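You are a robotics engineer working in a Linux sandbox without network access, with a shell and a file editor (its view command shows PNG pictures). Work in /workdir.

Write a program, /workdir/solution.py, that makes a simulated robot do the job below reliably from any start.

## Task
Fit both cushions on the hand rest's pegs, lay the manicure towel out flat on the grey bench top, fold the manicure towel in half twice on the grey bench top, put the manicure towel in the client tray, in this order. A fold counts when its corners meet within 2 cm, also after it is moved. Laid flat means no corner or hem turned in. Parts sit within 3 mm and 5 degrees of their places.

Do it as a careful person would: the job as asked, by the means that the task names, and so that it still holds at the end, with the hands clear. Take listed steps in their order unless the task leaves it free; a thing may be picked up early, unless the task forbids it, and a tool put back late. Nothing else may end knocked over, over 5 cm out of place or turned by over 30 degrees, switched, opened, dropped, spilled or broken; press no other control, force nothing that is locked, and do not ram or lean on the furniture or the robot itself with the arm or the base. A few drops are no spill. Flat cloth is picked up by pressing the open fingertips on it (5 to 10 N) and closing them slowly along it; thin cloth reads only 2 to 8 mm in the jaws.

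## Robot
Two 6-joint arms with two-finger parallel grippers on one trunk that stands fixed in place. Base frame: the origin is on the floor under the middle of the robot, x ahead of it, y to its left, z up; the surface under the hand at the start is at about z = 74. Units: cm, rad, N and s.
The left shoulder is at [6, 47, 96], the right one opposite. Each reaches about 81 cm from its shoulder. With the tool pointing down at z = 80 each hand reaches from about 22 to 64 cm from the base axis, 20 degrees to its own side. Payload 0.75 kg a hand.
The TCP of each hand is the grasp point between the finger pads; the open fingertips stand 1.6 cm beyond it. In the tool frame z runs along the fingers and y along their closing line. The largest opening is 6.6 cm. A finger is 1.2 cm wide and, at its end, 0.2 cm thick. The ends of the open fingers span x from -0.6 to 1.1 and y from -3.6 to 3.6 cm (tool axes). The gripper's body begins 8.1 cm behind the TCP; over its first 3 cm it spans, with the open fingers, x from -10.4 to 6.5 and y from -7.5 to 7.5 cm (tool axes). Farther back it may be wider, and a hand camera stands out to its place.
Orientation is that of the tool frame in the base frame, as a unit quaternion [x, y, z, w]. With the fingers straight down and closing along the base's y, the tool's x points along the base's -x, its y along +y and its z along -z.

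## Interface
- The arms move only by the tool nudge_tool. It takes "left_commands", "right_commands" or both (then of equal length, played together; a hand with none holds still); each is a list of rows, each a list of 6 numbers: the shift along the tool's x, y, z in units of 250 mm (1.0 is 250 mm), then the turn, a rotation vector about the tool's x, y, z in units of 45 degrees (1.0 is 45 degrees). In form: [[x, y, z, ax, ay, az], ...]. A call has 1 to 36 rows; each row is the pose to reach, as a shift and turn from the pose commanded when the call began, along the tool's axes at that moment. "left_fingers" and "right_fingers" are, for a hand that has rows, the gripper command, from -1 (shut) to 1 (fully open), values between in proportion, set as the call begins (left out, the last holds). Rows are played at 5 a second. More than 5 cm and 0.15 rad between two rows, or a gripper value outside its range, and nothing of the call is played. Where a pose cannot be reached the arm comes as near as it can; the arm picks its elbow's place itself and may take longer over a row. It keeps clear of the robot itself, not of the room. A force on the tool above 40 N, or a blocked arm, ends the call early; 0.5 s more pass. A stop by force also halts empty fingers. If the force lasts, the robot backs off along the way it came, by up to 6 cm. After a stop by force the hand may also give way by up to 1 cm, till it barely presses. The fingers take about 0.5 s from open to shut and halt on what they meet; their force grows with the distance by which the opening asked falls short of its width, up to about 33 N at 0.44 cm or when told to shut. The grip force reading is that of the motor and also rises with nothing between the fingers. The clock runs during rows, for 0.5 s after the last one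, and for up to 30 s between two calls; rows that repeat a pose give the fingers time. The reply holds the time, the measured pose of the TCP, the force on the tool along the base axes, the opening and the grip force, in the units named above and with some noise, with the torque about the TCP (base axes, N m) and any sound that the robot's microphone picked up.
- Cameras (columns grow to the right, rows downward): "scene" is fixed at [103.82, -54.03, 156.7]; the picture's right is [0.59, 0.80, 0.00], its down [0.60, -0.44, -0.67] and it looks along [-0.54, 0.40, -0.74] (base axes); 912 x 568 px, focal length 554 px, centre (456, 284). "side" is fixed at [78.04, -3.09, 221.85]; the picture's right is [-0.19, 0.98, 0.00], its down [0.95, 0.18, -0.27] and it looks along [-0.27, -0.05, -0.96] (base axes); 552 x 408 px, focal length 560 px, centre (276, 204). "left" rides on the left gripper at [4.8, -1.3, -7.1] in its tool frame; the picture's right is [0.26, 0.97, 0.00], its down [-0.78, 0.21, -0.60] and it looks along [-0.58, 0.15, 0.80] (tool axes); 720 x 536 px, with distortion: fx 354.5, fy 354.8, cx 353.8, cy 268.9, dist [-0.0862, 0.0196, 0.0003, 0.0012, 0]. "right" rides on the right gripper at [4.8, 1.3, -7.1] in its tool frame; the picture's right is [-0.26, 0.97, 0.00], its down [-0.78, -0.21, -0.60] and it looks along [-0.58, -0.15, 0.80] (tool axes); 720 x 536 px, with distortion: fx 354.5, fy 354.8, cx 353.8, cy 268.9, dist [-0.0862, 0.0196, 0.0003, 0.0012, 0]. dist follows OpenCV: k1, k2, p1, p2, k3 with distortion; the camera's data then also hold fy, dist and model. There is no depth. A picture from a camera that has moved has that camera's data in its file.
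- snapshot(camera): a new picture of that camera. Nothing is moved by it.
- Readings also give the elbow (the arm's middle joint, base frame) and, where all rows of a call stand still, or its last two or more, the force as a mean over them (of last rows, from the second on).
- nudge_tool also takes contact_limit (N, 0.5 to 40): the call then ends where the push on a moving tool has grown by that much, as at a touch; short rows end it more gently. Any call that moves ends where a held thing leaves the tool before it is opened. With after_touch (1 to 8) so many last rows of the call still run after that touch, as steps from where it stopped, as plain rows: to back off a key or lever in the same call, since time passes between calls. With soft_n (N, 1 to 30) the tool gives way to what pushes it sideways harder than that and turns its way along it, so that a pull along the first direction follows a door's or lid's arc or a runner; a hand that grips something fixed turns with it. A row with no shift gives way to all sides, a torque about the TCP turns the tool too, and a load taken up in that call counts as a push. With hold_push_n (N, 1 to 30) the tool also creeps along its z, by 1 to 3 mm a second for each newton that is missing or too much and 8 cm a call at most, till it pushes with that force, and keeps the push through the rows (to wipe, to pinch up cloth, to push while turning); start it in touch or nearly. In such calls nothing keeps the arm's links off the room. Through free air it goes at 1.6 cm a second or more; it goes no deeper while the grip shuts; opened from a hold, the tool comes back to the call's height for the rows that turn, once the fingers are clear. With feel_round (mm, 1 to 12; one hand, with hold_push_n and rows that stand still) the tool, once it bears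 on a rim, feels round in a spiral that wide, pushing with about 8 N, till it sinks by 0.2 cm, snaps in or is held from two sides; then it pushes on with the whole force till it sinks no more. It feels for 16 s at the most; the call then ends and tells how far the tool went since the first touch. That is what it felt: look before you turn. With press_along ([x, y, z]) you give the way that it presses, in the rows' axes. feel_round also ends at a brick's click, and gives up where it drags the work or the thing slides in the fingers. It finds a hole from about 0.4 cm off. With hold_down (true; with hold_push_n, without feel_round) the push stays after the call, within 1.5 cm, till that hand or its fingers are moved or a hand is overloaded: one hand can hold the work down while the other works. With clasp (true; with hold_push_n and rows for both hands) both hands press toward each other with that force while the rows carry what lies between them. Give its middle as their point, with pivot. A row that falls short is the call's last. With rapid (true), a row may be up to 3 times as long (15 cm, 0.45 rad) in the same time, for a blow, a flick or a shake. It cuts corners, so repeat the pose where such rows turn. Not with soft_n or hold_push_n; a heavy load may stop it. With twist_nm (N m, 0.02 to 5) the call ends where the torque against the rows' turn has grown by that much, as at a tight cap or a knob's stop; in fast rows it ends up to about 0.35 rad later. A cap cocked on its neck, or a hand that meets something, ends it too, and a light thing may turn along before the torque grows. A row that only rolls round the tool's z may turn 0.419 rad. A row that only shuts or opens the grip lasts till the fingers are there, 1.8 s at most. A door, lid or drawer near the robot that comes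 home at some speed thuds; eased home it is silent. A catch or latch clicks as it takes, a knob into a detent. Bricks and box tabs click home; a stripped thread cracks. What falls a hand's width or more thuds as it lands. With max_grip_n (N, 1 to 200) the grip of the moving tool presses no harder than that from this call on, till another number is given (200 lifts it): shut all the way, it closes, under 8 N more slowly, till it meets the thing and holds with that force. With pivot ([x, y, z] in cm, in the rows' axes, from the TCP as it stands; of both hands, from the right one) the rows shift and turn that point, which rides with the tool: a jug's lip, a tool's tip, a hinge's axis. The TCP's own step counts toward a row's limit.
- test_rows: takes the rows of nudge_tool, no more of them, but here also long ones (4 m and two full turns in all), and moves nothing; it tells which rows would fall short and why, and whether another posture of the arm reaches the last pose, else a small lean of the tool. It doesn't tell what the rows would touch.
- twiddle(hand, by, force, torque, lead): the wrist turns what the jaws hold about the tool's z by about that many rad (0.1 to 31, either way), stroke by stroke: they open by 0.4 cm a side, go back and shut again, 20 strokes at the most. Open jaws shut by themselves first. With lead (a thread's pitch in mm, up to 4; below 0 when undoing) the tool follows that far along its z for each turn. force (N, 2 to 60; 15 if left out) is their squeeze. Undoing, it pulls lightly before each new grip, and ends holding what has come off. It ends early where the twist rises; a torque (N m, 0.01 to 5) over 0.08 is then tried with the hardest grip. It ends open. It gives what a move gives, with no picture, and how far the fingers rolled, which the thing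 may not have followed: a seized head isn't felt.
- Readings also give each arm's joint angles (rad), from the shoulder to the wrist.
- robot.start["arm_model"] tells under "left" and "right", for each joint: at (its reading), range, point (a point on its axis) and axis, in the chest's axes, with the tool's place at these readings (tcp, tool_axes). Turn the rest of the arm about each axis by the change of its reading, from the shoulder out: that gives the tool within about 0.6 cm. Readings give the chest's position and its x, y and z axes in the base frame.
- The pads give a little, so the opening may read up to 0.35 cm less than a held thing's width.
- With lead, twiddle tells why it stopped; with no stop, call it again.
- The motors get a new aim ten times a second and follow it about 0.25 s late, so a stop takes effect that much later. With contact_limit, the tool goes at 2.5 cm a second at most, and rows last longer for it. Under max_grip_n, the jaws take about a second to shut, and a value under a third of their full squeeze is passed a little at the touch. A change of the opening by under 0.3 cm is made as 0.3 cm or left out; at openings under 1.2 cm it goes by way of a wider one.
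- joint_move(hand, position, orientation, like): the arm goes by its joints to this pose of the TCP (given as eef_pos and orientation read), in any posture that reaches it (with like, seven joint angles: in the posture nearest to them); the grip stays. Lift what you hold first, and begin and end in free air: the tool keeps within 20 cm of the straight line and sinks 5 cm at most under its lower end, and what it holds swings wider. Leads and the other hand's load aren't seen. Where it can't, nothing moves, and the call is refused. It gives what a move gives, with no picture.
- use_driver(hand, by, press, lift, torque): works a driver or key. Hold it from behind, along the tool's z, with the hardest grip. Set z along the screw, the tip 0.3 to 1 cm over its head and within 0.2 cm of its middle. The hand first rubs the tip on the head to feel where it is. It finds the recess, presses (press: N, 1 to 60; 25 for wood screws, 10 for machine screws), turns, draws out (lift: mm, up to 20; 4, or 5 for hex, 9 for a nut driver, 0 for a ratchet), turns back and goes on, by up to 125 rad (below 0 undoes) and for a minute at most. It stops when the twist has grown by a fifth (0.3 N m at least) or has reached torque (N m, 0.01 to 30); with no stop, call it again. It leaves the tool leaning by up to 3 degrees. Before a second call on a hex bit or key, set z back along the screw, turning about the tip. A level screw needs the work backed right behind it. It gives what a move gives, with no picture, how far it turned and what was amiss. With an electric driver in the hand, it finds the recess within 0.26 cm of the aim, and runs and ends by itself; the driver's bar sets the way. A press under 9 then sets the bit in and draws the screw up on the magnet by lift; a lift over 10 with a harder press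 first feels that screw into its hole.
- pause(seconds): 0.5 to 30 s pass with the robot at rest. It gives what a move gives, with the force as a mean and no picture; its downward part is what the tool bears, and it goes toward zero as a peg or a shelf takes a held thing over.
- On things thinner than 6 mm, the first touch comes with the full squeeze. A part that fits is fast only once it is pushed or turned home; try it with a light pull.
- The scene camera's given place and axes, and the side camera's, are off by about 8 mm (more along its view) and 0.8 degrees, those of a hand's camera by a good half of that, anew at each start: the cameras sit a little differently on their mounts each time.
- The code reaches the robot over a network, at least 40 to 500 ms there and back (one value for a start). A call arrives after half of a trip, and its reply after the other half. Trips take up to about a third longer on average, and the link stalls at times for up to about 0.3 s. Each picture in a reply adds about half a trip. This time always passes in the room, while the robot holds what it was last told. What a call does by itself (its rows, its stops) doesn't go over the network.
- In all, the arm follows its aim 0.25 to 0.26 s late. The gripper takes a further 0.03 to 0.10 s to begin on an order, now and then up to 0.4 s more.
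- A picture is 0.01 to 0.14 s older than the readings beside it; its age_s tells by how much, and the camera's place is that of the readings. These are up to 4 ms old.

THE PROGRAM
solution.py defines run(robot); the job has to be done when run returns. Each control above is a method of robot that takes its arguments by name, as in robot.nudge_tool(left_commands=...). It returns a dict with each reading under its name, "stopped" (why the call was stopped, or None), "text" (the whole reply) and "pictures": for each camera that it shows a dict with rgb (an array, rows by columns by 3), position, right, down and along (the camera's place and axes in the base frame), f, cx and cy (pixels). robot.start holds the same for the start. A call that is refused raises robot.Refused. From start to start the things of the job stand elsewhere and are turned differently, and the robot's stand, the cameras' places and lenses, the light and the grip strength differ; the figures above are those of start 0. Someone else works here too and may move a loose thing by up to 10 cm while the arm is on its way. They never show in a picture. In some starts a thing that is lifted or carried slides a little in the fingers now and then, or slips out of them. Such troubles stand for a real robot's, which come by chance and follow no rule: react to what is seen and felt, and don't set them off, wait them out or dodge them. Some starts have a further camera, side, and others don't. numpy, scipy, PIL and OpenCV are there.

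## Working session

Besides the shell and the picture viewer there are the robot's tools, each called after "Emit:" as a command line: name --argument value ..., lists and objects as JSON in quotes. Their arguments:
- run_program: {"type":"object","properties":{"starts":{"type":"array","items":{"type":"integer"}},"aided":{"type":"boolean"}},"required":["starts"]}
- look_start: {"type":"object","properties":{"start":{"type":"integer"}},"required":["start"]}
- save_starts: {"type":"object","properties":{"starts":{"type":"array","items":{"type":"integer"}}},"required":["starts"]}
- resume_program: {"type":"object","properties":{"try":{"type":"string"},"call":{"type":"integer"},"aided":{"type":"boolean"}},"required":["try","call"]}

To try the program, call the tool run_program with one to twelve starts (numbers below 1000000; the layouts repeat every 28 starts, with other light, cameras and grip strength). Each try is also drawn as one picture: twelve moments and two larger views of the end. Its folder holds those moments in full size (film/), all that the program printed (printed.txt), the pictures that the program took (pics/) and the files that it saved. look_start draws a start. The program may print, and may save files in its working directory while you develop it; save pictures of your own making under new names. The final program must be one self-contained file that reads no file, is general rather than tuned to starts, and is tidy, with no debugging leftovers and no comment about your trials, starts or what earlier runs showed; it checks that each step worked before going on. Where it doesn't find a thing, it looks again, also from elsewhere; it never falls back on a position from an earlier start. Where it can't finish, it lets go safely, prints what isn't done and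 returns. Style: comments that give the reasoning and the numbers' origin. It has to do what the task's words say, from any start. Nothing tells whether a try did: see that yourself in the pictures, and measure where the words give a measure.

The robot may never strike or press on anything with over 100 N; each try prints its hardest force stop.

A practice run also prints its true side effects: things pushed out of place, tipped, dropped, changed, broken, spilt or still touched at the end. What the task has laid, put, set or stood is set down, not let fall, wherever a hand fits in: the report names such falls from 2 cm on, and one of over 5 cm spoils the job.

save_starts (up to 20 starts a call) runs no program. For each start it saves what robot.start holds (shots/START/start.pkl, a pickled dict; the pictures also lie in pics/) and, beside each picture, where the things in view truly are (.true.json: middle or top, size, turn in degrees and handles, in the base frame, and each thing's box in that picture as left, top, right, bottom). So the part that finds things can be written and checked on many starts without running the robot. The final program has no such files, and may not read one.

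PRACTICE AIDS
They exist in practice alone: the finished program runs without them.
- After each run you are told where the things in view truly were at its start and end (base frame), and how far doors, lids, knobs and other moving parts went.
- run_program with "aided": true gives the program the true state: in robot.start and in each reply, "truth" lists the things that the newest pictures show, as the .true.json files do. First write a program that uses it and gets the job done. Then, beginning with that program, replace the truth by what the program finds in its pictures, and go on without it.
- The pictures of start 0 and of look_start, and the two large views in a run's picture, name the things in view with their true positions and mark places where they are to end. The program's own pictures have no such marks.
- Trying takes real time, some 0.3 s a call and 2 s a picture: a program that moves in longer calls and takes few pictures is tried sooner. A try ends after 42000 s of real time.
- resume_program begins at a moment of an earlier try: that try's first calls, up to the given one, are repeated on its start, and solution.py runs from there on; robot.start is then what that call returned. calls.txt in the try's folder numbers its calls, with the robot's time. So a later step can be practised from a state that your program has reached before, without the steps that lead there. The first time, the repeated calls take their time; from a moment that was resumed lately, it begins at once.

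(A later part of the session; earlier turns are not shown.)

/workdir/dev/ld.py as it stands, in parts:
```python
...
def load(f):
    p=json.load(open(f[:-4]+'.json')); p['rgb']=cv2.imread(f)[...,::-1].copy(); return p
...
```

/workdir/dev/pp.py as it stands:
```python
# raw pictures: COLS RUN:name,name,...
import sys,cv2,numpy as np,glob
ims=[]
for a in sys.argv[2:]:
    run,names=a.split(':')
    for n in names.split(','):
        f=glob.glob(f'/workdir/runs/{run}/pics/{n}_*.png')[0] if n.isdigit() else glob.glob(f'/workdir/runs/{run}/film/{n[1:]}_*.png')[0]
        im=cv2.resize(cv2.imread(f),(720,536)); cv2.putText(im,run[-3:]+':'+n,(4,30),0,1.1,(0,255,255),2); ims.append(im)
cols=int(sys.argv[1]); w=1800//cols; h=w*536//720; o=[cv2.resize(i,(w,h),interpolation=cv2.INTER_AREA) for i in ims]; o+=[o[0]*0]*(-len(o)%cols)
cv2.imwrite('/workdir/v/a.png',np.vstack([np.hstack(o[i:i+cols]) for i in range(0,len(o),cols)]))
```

View /workdir/v/b.png

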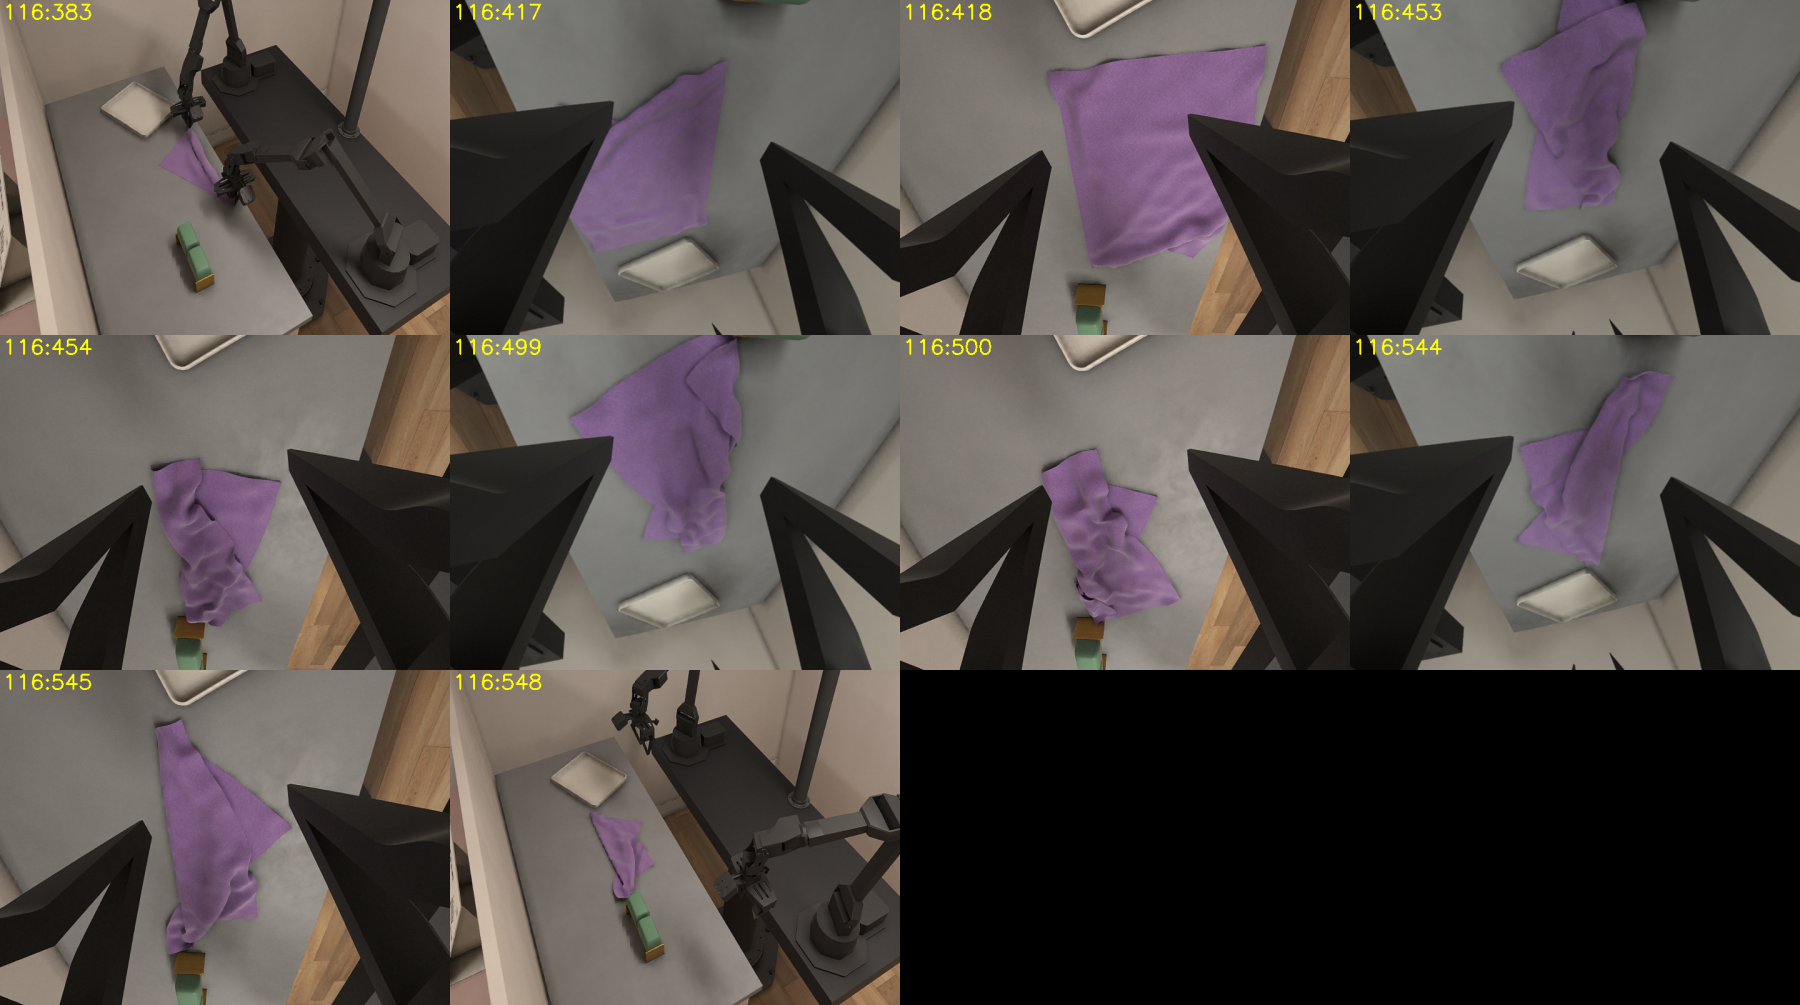

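```bash
cd /workdir; python3 dev/pp.py 6 095_start101:395,396,435,436,472,473,514,515,533,534,568,569,607,608,642,643,685,686,719,720,762,781; cp v/a.png v/b.png; python3 dev/pp.py 6 095_start112:584,585,626,627,662,663,703,704,740,741,778,779,819,820,859,860,895,896,299,300,342,343,424,444
```

```text
(no output)
```

View /workdir/v/b.png

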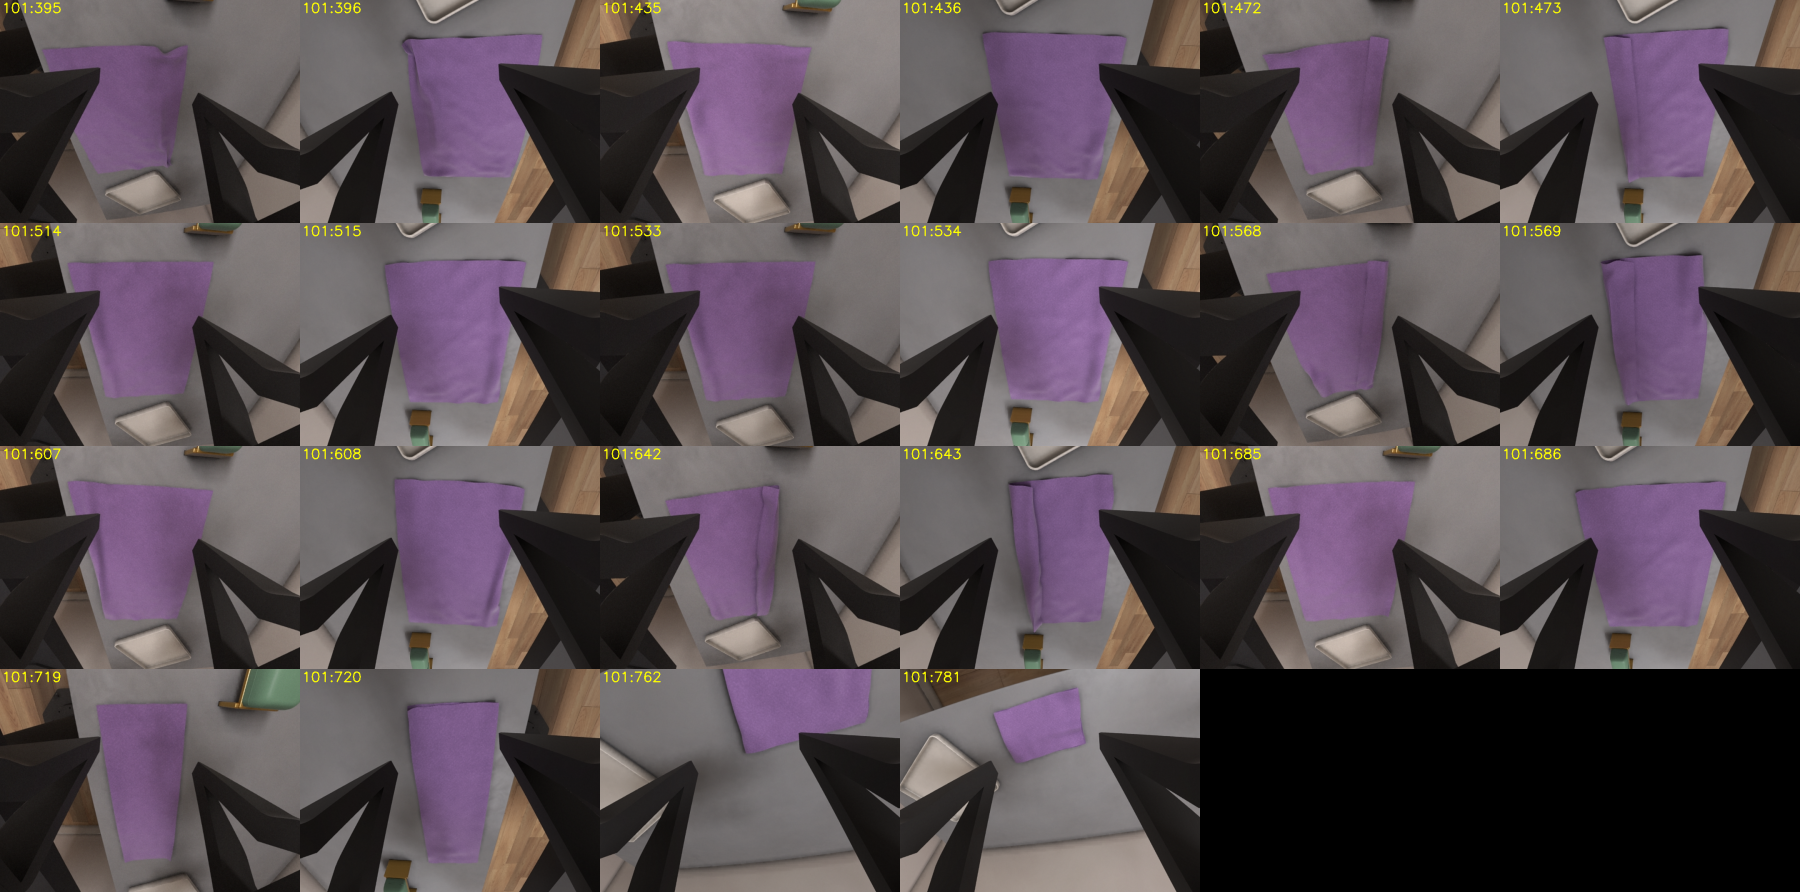

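View /workdir/v/a.png

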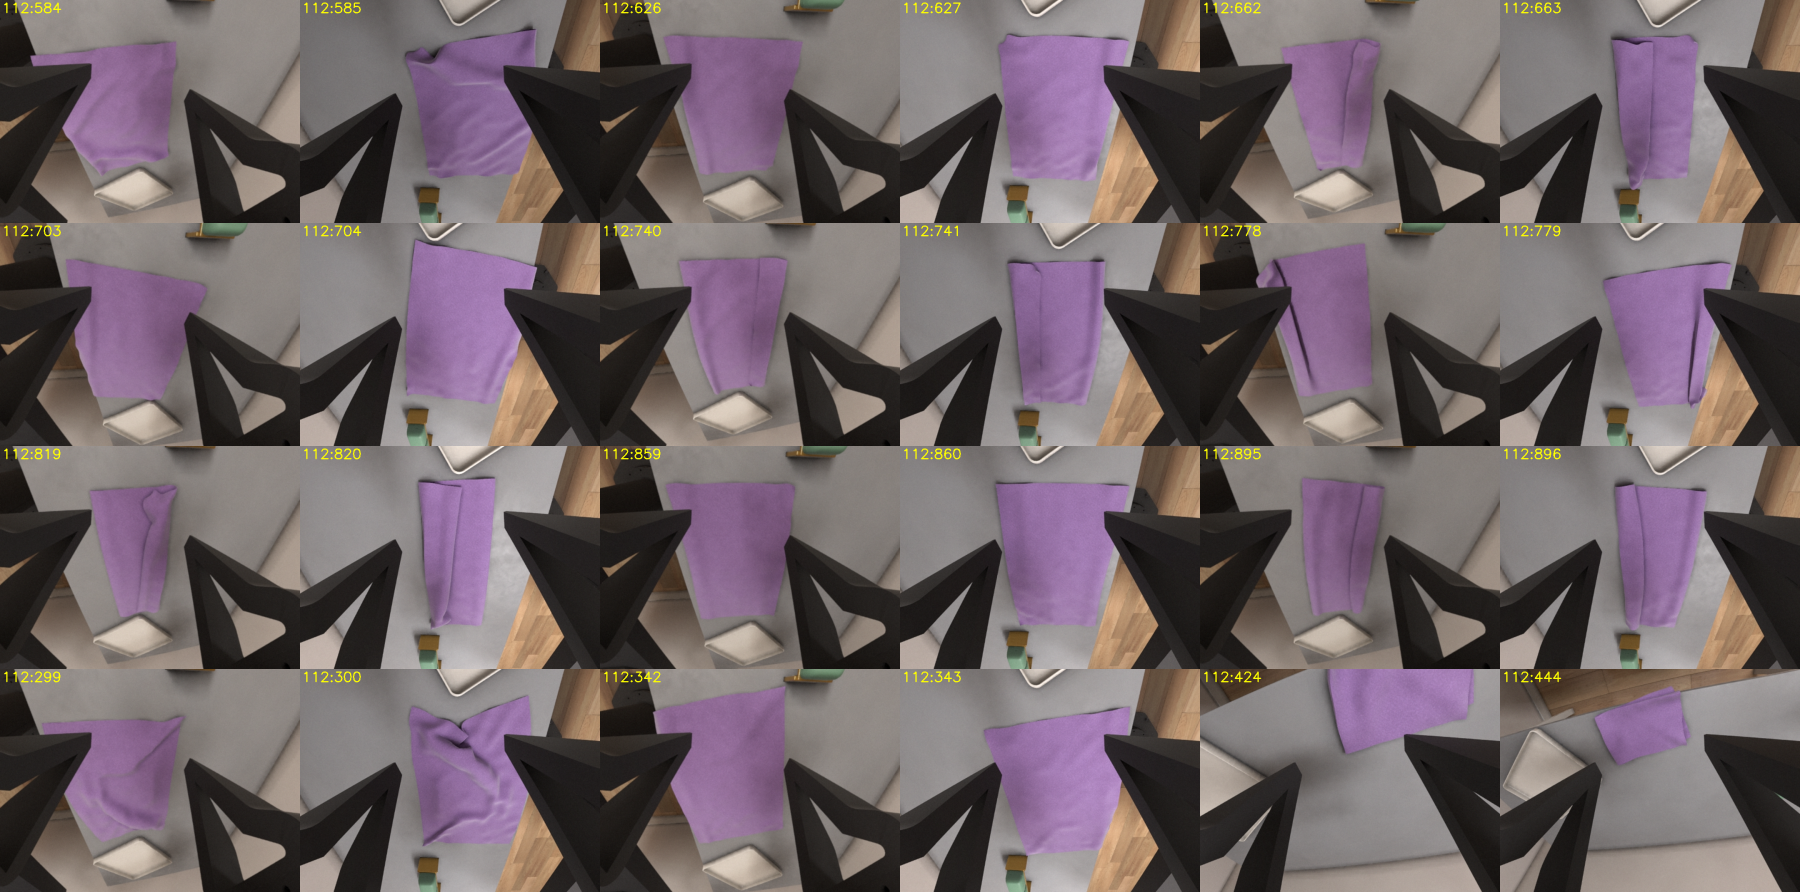

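```bash
cd /workdir; cat > dev/zz.py <<'EOF'
import sys,cv2,numpy as np,glob
ims=[]
for a in sys.argv[2:]:
    run,names=a.split(':')
    for n in names.split(','):
        im=cv2.imread(glob.glob(f'/workdir/runs/{run}/pics/{n}_*.png')[0]).astype(float)
        m=((im[...,0]+im[...,2])/2-im[...,1]>14)&(im[...,0]>im[...,1]+8); ys,xs=np.nonzero(cv2.erode(m.astype(np.uint8),np.ones((7,7))))
        cx,cy=(xs.min()+xs.max())//2,(ys.min()+ys.max())//2; r=220
        c=cv2.warpAffine(im,np.float32([[1,0,r-cx],[0,1,r-cy]]),(2*r,2*r)); mu=im[m].mean()
        c=np.clip((c-mu)*2.2+130,0,255).astype(np.uint8); cv2.putText(c,run[-3:]+':'+n,(4,24),0,.8,(0,255,255),2); ims.append(c)
cols=int(sys.argv[1]); o=ims+[ims[0]*0]*(-len(ims)%cols)
cv2.imwrite('/workdir/v/a.png',np.vstack([np.hstack(o[i:i+cols]) for i in range(0,len(o),cols)]))
EOF
python3 dev/zz.py 4 095_start101:435,436,514,515,607,608,685,686 095_start112:626,627,859,860
python3 - <<'EOF'
import glob
for f in sorted(glob.glob('/workdir/runs/08[6-9]*/log.txt')):
    L=open(f).read().splitlines(); o=[]; last=''
    for i,l in enumerate(L):
        if l.startswith('  down'): last='NEAT'
        elif l.startswith('  up ') and not l.startswith('  up n'): last='away'
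        if l.startswith('sheet'):
            p=[x for x in L[max(0,i-16):i] if x.startswith('  patch')]
            p=[x for x in p if True][0] if p else ''
            import re
            m=re.findall(r'\[([^\]]*)\]',p)
            o.append('%s[%s]%s f%s'%(last,m[1] if m else '',l.split(' n')[0][6:],p.split('flaw')[-1])); last='unc'
    if o: print(f[14:-8],' | '.join(o))
EOF
```

```text
086_start56 away[25.64 37.24]None f 3.97 | NEAT[27.6 39.8]None f 0.64 | NEAT[27.6 39.8]None f 0.41 | away[27.6 39.8]None f 0.21 | NEAT[27.63 39.79][] f 0.40
086_start60 away[25.66 36.42]None f 1.51 | away[27.6 39.8]None f 0.45 | NEAT[27.6 39.8]None f 0.11 | NEAT[27.6 39.8]None f 0.15 | away[27.6 39.8]None f 0.12 | NEAT[27.73 39.84][('right', f 0.40 | unc[27.71 39.84][] f 0.32
086_start64 away[25.41 38.52]None f 3.22 | NEAT[27.6 39.8]None f 0.21 | NEAT[27.6 39.8]None f 0.08 | away[27.6 39.8]None f 0.19 | NEAT[27.69 39.71][] f 0.85
089_start62 away[26.48 39.16]None f 4.22 | NEAT[27.6 39.8]None f 0.12 | away[27.6 39.8]None f 0.21 | NEAT[27.64 39.96][] f 0.33
089_start65 away[26.41 36.33]None f 3.56 | away[27.6 39.8]None f 0.22 | NEAT[27.6 39.8]None f 0.21 | away[27.6 39.8]None f 0.43 | NEAT[27.65 39.71][('left', f 0.96 | unc[27.53 39.65][('left', f 0.96
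089_start67 away[25.97 38.19]None f 2.24 | NEAT[27.6 39.8]None f 0.65 | away[27.6 39.8]None f 0.21 | NEAT[27.85 39.89][('right', f 1.17 | unc[27.85 39.89][] f 0.87
089_start69 away[27.57 37.78]None f 3.11 | NEAT[27.6 39.8]None f 0.08 | away[27.6 39.8]None f 0.63 | NEAT[27.52 39.71][] f 0.45
089_start76 away[27.11 35.51]None f 2.95 | away[27.6 39.8]None f 0.08 | NEAT[27.66 39.52][] f 0.49
089_start78 away[27.56 38.13]None f 2.12 | NEAT[27.6 39.8]None f 0.25 | away[27.6 39.8]None f 0.10 | NEAT[27.46 39.63][('right', f 0.63 | unc[27.46 39.63][] f 0.55
089_start79 away[26.33 36.24]None f 1.77 | NEAT[27.54 39.46][] f 0.57
```

View /workdir/v/a.png

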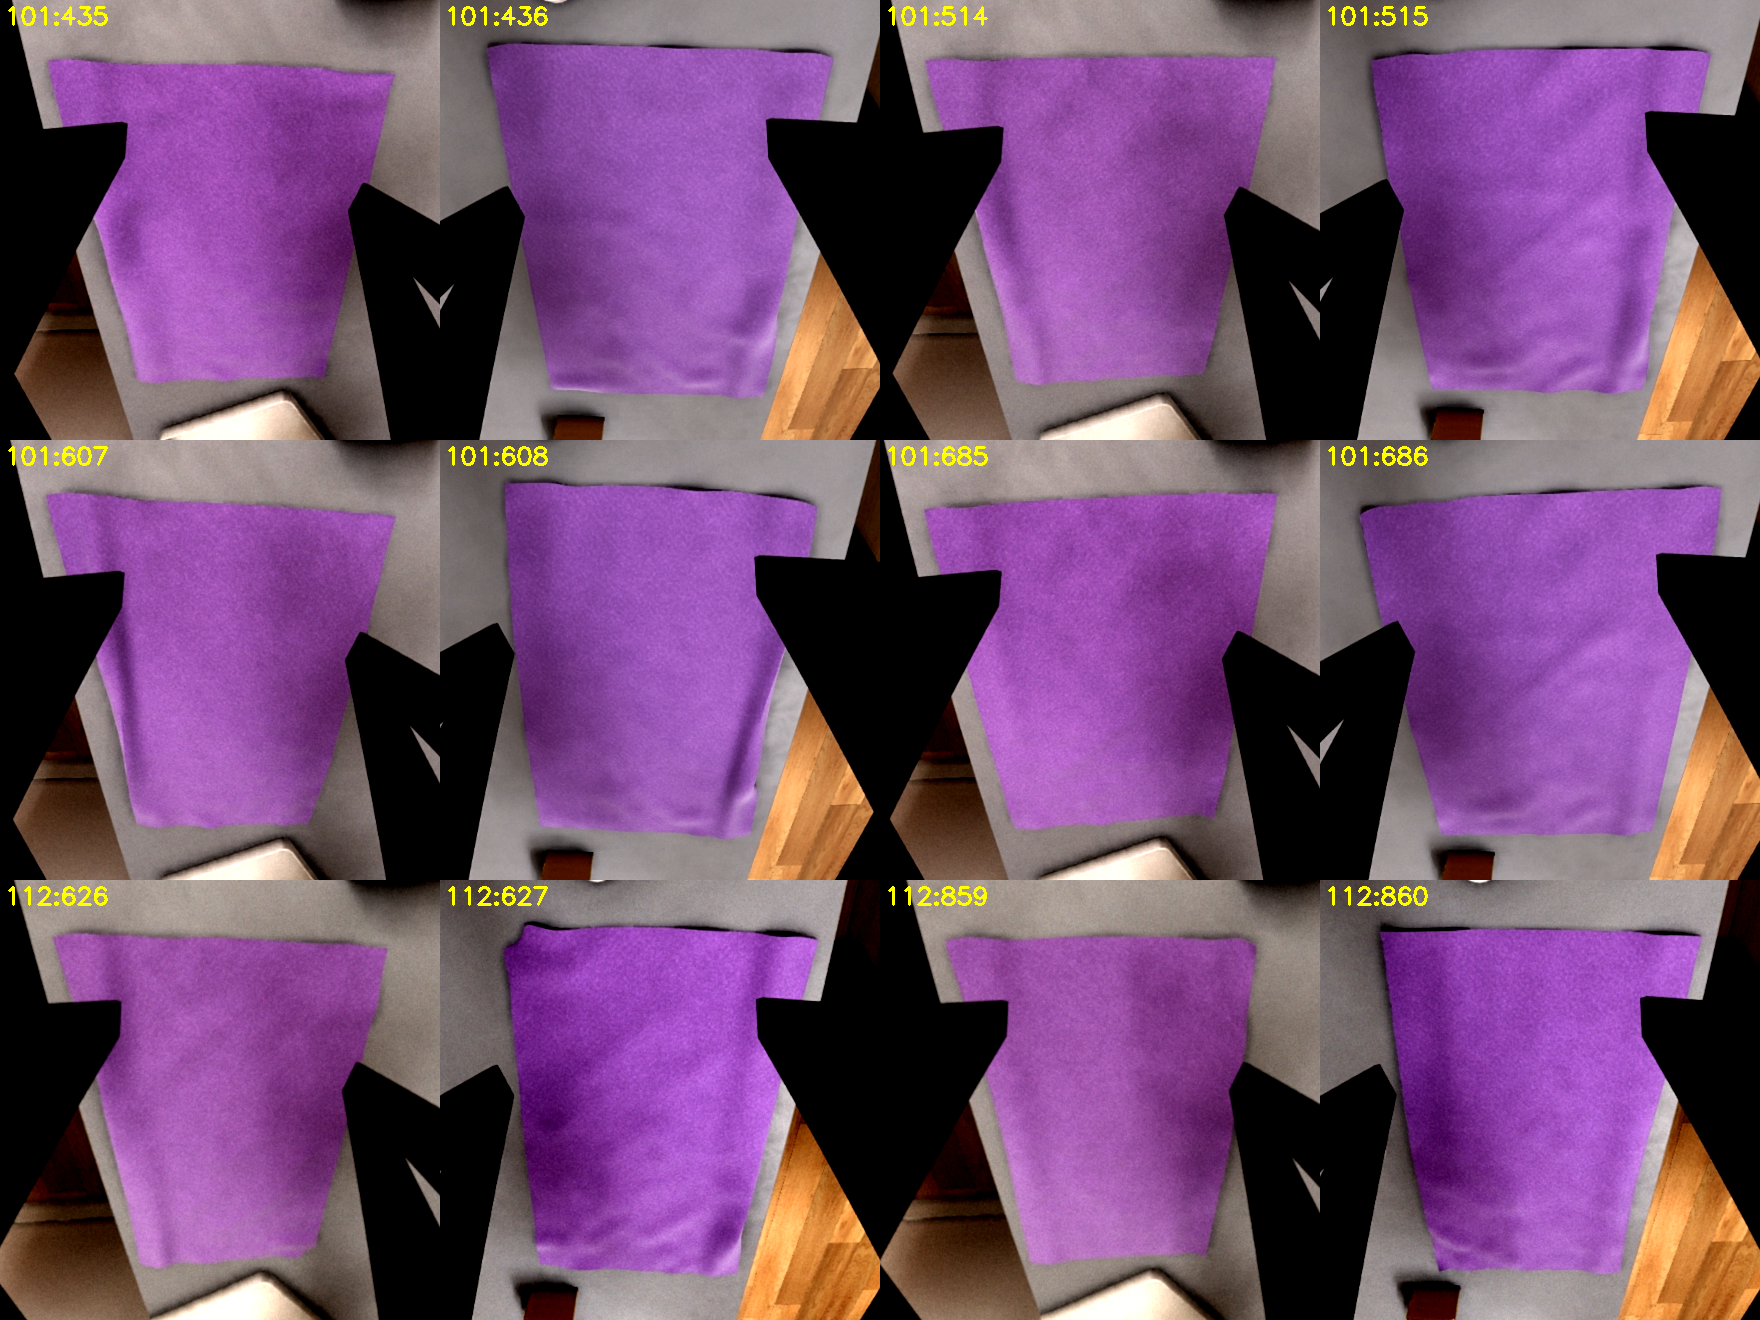

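```bash
cd /workdir; python3 - <<'EOF'
import glob,re
for f in sorted(glob.glob('/workdir/runs/08[6-9]*/log.txt')):
    L=open(f).read().splitlines(); last=''
    for i,l in enumerate(L):
        if l.startswith('  down'): last='NEAT'; j=i
        if l.startswith('sheet'):
            if last=='NEAT':
                p=[x for x in L[j:i] if x.startswith('  patch')][0]
                m=re.findall(r'\[([^\]]*)\]',p)
                print(f[14:-8],'size',m[1],'pct',m[2],'flaw',p.split('flaw')[-1],l[6:].split(' n')[0],'n'+l.split(' n')[1].split()[0],'open'+l.split('open')[-1])
            last=''
EOF
python3 - <<'EOF'
import json,glob,pickle
L=pickle.load(open('/workdir/runs/089_start76/looks.pkl','rb'))
t=[t for l in L for t in (l['truth'] or []) if t['name']=='manicure towel']
print([x for x in t if x['lies_open']>.95][0])
EOF
```

```text
086_start56 size 25.64 39.22 pct -0.53 -0.22 -0.    0.34  1.61 flaw  1.57 None n282 open 0.94 top 1.7
086_start56 size 24.53 39.64 pct -0.52 -0.32 -0.01  1.21  2.24 flaw  2.17 None n327 open 0.88 top 1.8
086_start56 size 27.63 39.79 pct -0.44 -0.27 -0.    0.31  0.37 flaw  0.40 [] n412 open 1.0 top 1.1
086_start60 size 25.76 39.64 pct -0.46 -0.26 -0.    2.02  2.24 flaw  2.21 None n346 open 0.94 top 1.7
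086_start60 size 26.21 39.74 pct -0.74 -0.31  0.01  0.89  1.63 flaw  1.61 None n391 open 0.95 top 1.7
086_start60 size 27.73 39.84 pct -0.45 -0.25 -0.01  0.27  0.39 flaw  0.40 [('right', np.float64(0.79))] open 1.0 top 1.1
086_start64 size 25.39 39.49 pct -1.05 -0.51 -0.01  0.53  0.74 flaw  0.98 None n280 open 0.93 top 1.6
086_start64 size 25.14 39.58 pct -2.09 -1.24 -0.03  0.51  0.8  flaw  2.05 None n327 open 0.89 top 1.6
086_start64 size 27.69 39.71 pct -0.88 -0.37  0.    0.35  0.56 flaw  0.85 [] n412 open 1.0 top 1.4
089_start62 size 24.19 39.68 pct -1.13 -0.97  0.    3.07  3.56 flaw  3.54 None n295 open 0.87 top 2.0
089_start62 size 27.64 39.96 pct -0.34 -0.25 -0.01  0.25  0.29 flaw  0.33 [] n382 open 1.0 top 0.7
089_start65 size 22.08 38.8  pct -0.92 -0.4  -0.02  2.07  2.58 flaw  2.53 None n348 open 0.8 top 2.4
089_start65 size 27.65 39.71 pct -0.98 -0.58  0.    0.39  0.5  flaw  0.96 [('left', np.float64(1.49)), open 1.0 top 0.9
089_start67 size 24.26 39.49 pct -0.81 -0.38 -0.01  0.31  0.82 flaw  0.86 None n313 open 0.86 top 2.3
089_start67 size 27.85 39.89 pct -1.27 -0.46 -0.    0.4   0.48 flaw  1.17 [('right', np.float64(1.68))] open 0.99 top 2.2
089_start69 size 24.67 39.36 pct -1.16 -1.02  0.01  1.96  2.8  flaw  2.78 None n297 open 0.89 top 2.3
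089_start69 size 27.52 39.71 pct -0.44 -0.36 -0.01  0.36  0.46 flaw  0.45 [] n381 open 1.0 top 1.1
089_start76 size 27.66 39.52 pct -0.53 -0.18 -0.01  0.15  0.27 flaw  0.49 [] n383 open 1.0 top 0.6
089_start78 size 26.3  39.27 pct -0.96 -0.45 -0.01  1.27  1.54 flaw  1.54 None n306 open 0.94 top 1.7
089_start78 size 27.46 39.63 pct -0.69 -0.39 -0.03  0.41  0.46 flaw  0.63 [('right', np.float64(1.13))] open 0.99 top 1.3
089_start79 size 27.54 39.46 pct -0.58 -0.51  0.01  0.38  0.56 flaw  0.57 [] n452 open 1.0 top 0.8
{'name': 'manicure towel', 'centre': [39.0, -9.6, 74.2], 'corners': [[25.5, 10.5, 74.2], [25.2, -29.2, 74.1], [52.4, -29.3, 74.1], [53.1, 9.4, 74.1]], 'top_z': 74.6, 'own_corners': [[52.4, -29.3, 74.1], [53.1, 9.4, 74.1], [25.5, 10.5, 74.2], [25.2, -29.2, 74.1]], 'lies_open': 1.0}
```

```bash
cd /workdir; sed -n 68,128p runs/095_start101/calls.txt | sed 's/ s nudge_tool//' | tr '\n' ';'; python3 dev/pp.py 4 095_start101:076,083,089,094,095,125,127,128,140,145,169,189,209,215 095_start112:444 095_start104:f06
```

```text
68 106.7 s snapshot;69 107.8;70 109.5;71 111.4;72 112.5;73 112.7 s snapshot;74 114.9;75 121.4;76 123.1;77 123.3 s snapshot;78 123.7 s snapshot;79 124.8;80 125.7;81 128.0;82 129.2;83 130.1;84 131.1;85 132.0;86 134.3;87 135.5;88 136.4;89 137.7;90 138.6;91 139.7;92 140.6;93 141.5;94 142.4;95 145.0;96 146.9;97 153.4;98 156.9;99 158.3;100 161.2;101 162.1;102 168.4;103 168.6 s snapshot;104 173.1;105 173.2 s snapshot;106 173.6 s snapshot;107 176.3;108 176.5 s snapshot;109 180.2;110 180.4 s snapshot;111 181.7;112 181.9 s snapshot;113 182.9;114 184.7;115 186.5;116 187.6;117 187.9 s snapshot;118 189.9;119 196.3;120 198.0;121 198.2 s snapshot;122 198.6 s snapshot;123 199.6;124 200.7;125 201.6;126 202.5;127 203.4;128 205.5;
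```

View /workdir/v/a.png

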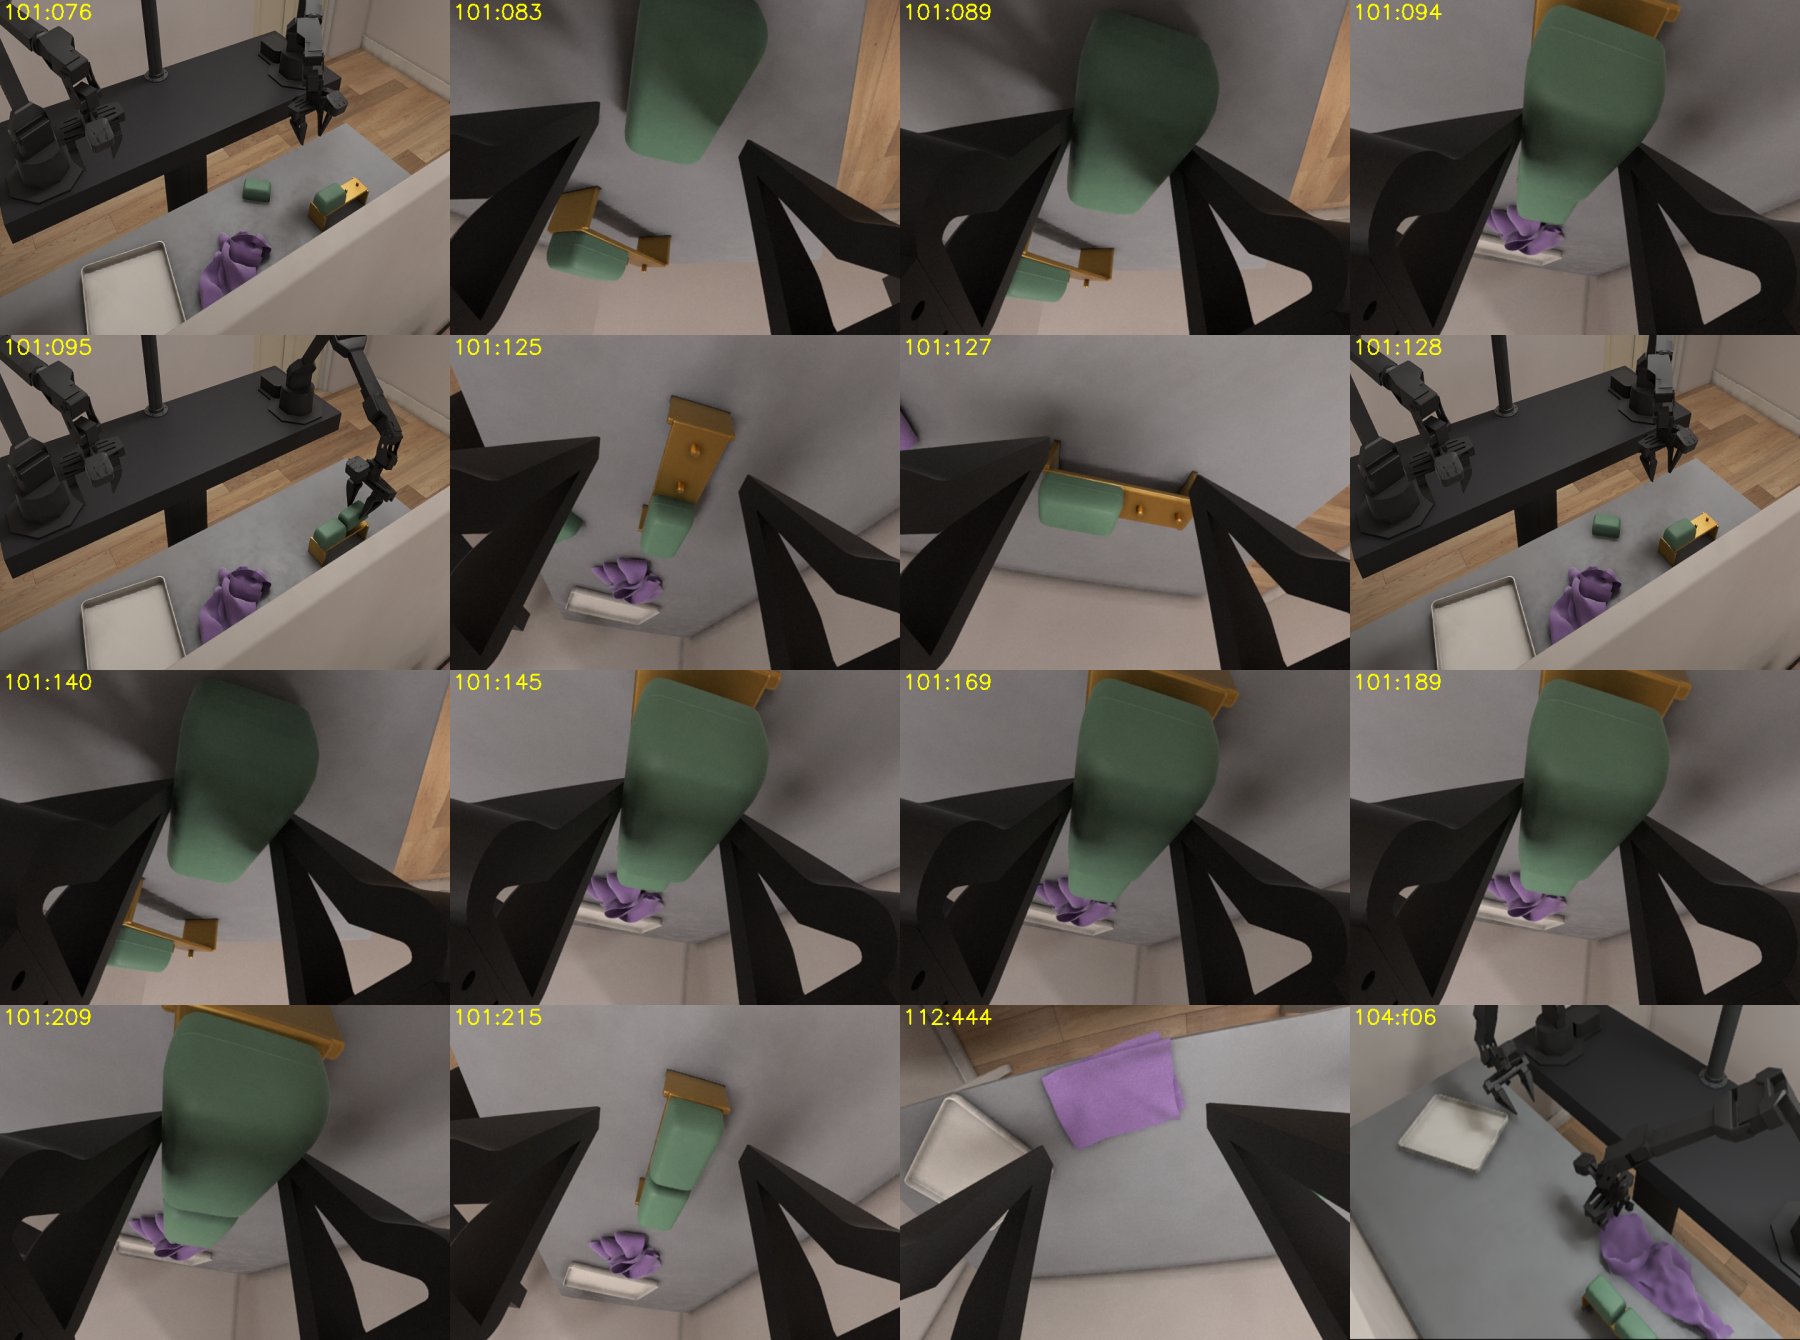

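```bash
cd /workdir; python3 - <<'EOF'
import glob,re
for f in sorted(glob.glob('/workdir/runs/08[6-9]*/log.txt')):
    L=open(f).read().splitlines(); o=[]
    for i,l in enumerate(L):
        if re.match(r'  hem [\d.]+ (True|False)',l):
            e=[x for x in L[i:i+40] if x.startswith('  eased')]
            o.append(l[6:]+'>'+(e[0][8:] if e else ''))
    if o: print(f[14:-8],' | '.join(o))
for f in sorted(glob.glob('/workdir/runs/08[679]*/log.txt')):
    m=re.findall(r' t(\d+) w(\d+)',open(f).read())
    if m: print(f[14:-8],m[0],m[len(m)//2],m[-1])
EOF
stat -c '%n %y %w %z' runs/095_start112 runs/095_start112/film.png runs/095_start126/film.png old/solution_batch1.py
```

```text
086_start56 38.2 True>35.99 | 39.1 True>36.60 | 39.4 True>36.17 | 39.3 True>36.80
086_start60 36.2 True>36.64 | 39.0 True>36.42 | 39.8 True>37.10 | 39.6 True>36.70 | 39.7 True>36.49
086_start64 39.1 True>35.50 | 39.6 True>35.90 | 39.6 True>36.38 | 39.1 True>36.01
089_start62 39.8 True>37.05 | 39.8 True>37.83 | 39.4 True>36.80
089_start65 37.7 False>38.53 | 39.2 True>36.21 | 38.6 True>37.29 | 39.1 True>38.19 | 39.7 True>36.67
089_start67 39.3 True>35.71 | 39.4 True>37.21 | 39.5 True>36.70
089_start69 39.6 True>37.09 | 37.5 True>36.15 | 39.1 True>36.39
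089_start76 37.7 False>37.77 | 39.4 True>36.78
089_start78 39.9 True>37.28 | 40.0 True>37.36 | 39.2 True>37.26
089_start79 38.6 True>36.23
086_start56 ('158', '467') ('514', '2323') ('821', '3620')
086_start57 ('287', '570') ('287', '570') ('287', '570')
086_start58 ('220', '384') ('220', '384') ('220', '384')
086_start60 ('173', '548') ('595', '2815') ('971', '4291')
086_start63 ('166', '460') ('306', '1444') ('518', '3166')
086_start64 ('167', '505') ('478', '2334') ('715', '3434')
087_start57 ('175', '567') ('212', '673') ('212', '673')
087_start58 ('233', '699') ('256', '740') ('256', '740')
087_start63 ('213', '644') ('264', '784') ('264', '784')
087_start70 ('223', '654') ('248', '717') ('248', '717')
087_start71 ('187', '530') ('237', '659') ('237', '659')
087_start72 ('225', '721') ('265', '804') ('265', '804')
087_start73 ('206', '640') ('230', '708') ('230', '708')
087_start74 ('181', '526') ('205', '591') ('205', '591')
087_start75 ('172', '507') ('195', '567') ('195', '567')
087_start76 ('155', '494') ('176', '567') ('176', '567')
087_start77 ('220', '670') ('263', '778') ('263', '778')
087_start78 ('169', '494') ('192', '551') ('192', '551')
089_start62 ('208', '530') ('626', '3163') ('983', '4705')
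089_start65 ('214', '545') ('638', '3250') ('936', '4715')
089_start67 ('202', '517') ('608', '2925') ('938', '4476')
089_start69 ('175', '506') ('534', '2823') ('833', '4267')
089_start76 ('172', '516') ('590', '3087') ('987', '5307')
089_start78 ('173', '448') ('569', '2738') ('898', '4356')
089_start79 ('187', '521') ('646', '3255') ('948', '4617')
089_start83 ('206', '594') ('496', '2700') ('703', '3822')
runs/095_start112 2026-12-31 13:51:21.970361277 +0000 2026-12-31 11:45:40.698043198 +0000 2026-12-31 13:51:21.970361277 +0000
runs/095_start112/film.png 1970-01-01 00:00:00.000000000 +0000 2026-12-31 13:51:21.910361274 +0000 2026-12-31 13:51:21.910361274 +0000
runs/095_start126/film.png 1970-01-01 00:00:00.000000000 +0000 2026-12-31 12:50:04.030206147 +0000 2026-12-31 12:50:04.030206147 +0000
old/solution_batch1.py 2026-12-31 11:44:31.982817237 +0000 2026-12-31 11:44:31.978040300 +0000 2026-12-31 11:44:31.982817237 +0000
```

```bash
cd /workdir; for d in runs/087_* runs/095_*; do echo $d $(stat -c '%w' $d | cut -c12-19) $(stat -c '%w' $d/calls.txt | cut -c12-19) $(stat -c '%w' $d/film.png | cut -c12-19) $(grep -o ' w[0-9]* ' $d/log.txt 2>/dev/null | tail -1) $(tail -n 1 $d/calls.txt); done
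```

```text
runs/087_start57 04:15:27 04:27:23 04:27:23 w673 153 212.6 s snapshot
runs/087_start58 04:16:43 04:29:54 04:29:54 w740 173 255.8 s snapshot
runs/087_start63 04:16:35 04:30:36 04:30:36 w784 169 263.7 s snapshot
runs/087_start70 04:15:29 04:28:14 04:28:14 w717 150 248.3 s snapshot
runs/087_start71 04:15:30 04:27:24 04:27:24 w659 155 237.5 s snapshot
runs/087_start72 04:16:42 04:30:40 04:30:40 w804 223 264.6 s snapshot
runs/087_start73 04:15:30 04:28:00 04:28:00 w708 147 230.6 s snapshot
runs/087_start74 04:16:43 04:27:24 04:27:24 w591 143 205.3 s snapshot
runs/087_start75 04:16:39 04:26:51 04:26:51 w567 147 195.2 s snapshot
runs/087_start76 04:15:30 04:25:39 04:25:39 w567 133 175.9 s snapshot
runs/087_start77 04:15:30 04:29:08 04:29:08 w778 175 263.5 s snapshot
runs/087_start78 04:16:43 04:26:45 04:26:45 w551 132 191.7 s snapshot
runs/095_start101 11:45:17 13:30:22 13:30:22 758 1339.2 s nudge_tool
runs/095_start104 11:45:16 13:21:54 13:21:54 611 1197.3 s nudge_tool
runs/095_start106 11:45:39 12:51:03 12:51:03 483 783.2 s nudge_tool
runs/095_start109 11:45:17 12:52:18 12:52:18 503 832.4 s nudge_tool
runs/095_start112 11:45:40 13:51:21 13:51:21 887 1429.8 s nudge_tool
runs/095_start116 11:45:17 12:49:34 12:49:34 529 856.1 s nudge_tool
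runs/095_start119 11:45:17 12:52:36 12:52:36 515 863.7 s nudge_tool
runs/095_start126 11:45:15 12:50:04 12:50:04 462 776.9 s nudge_tool
```

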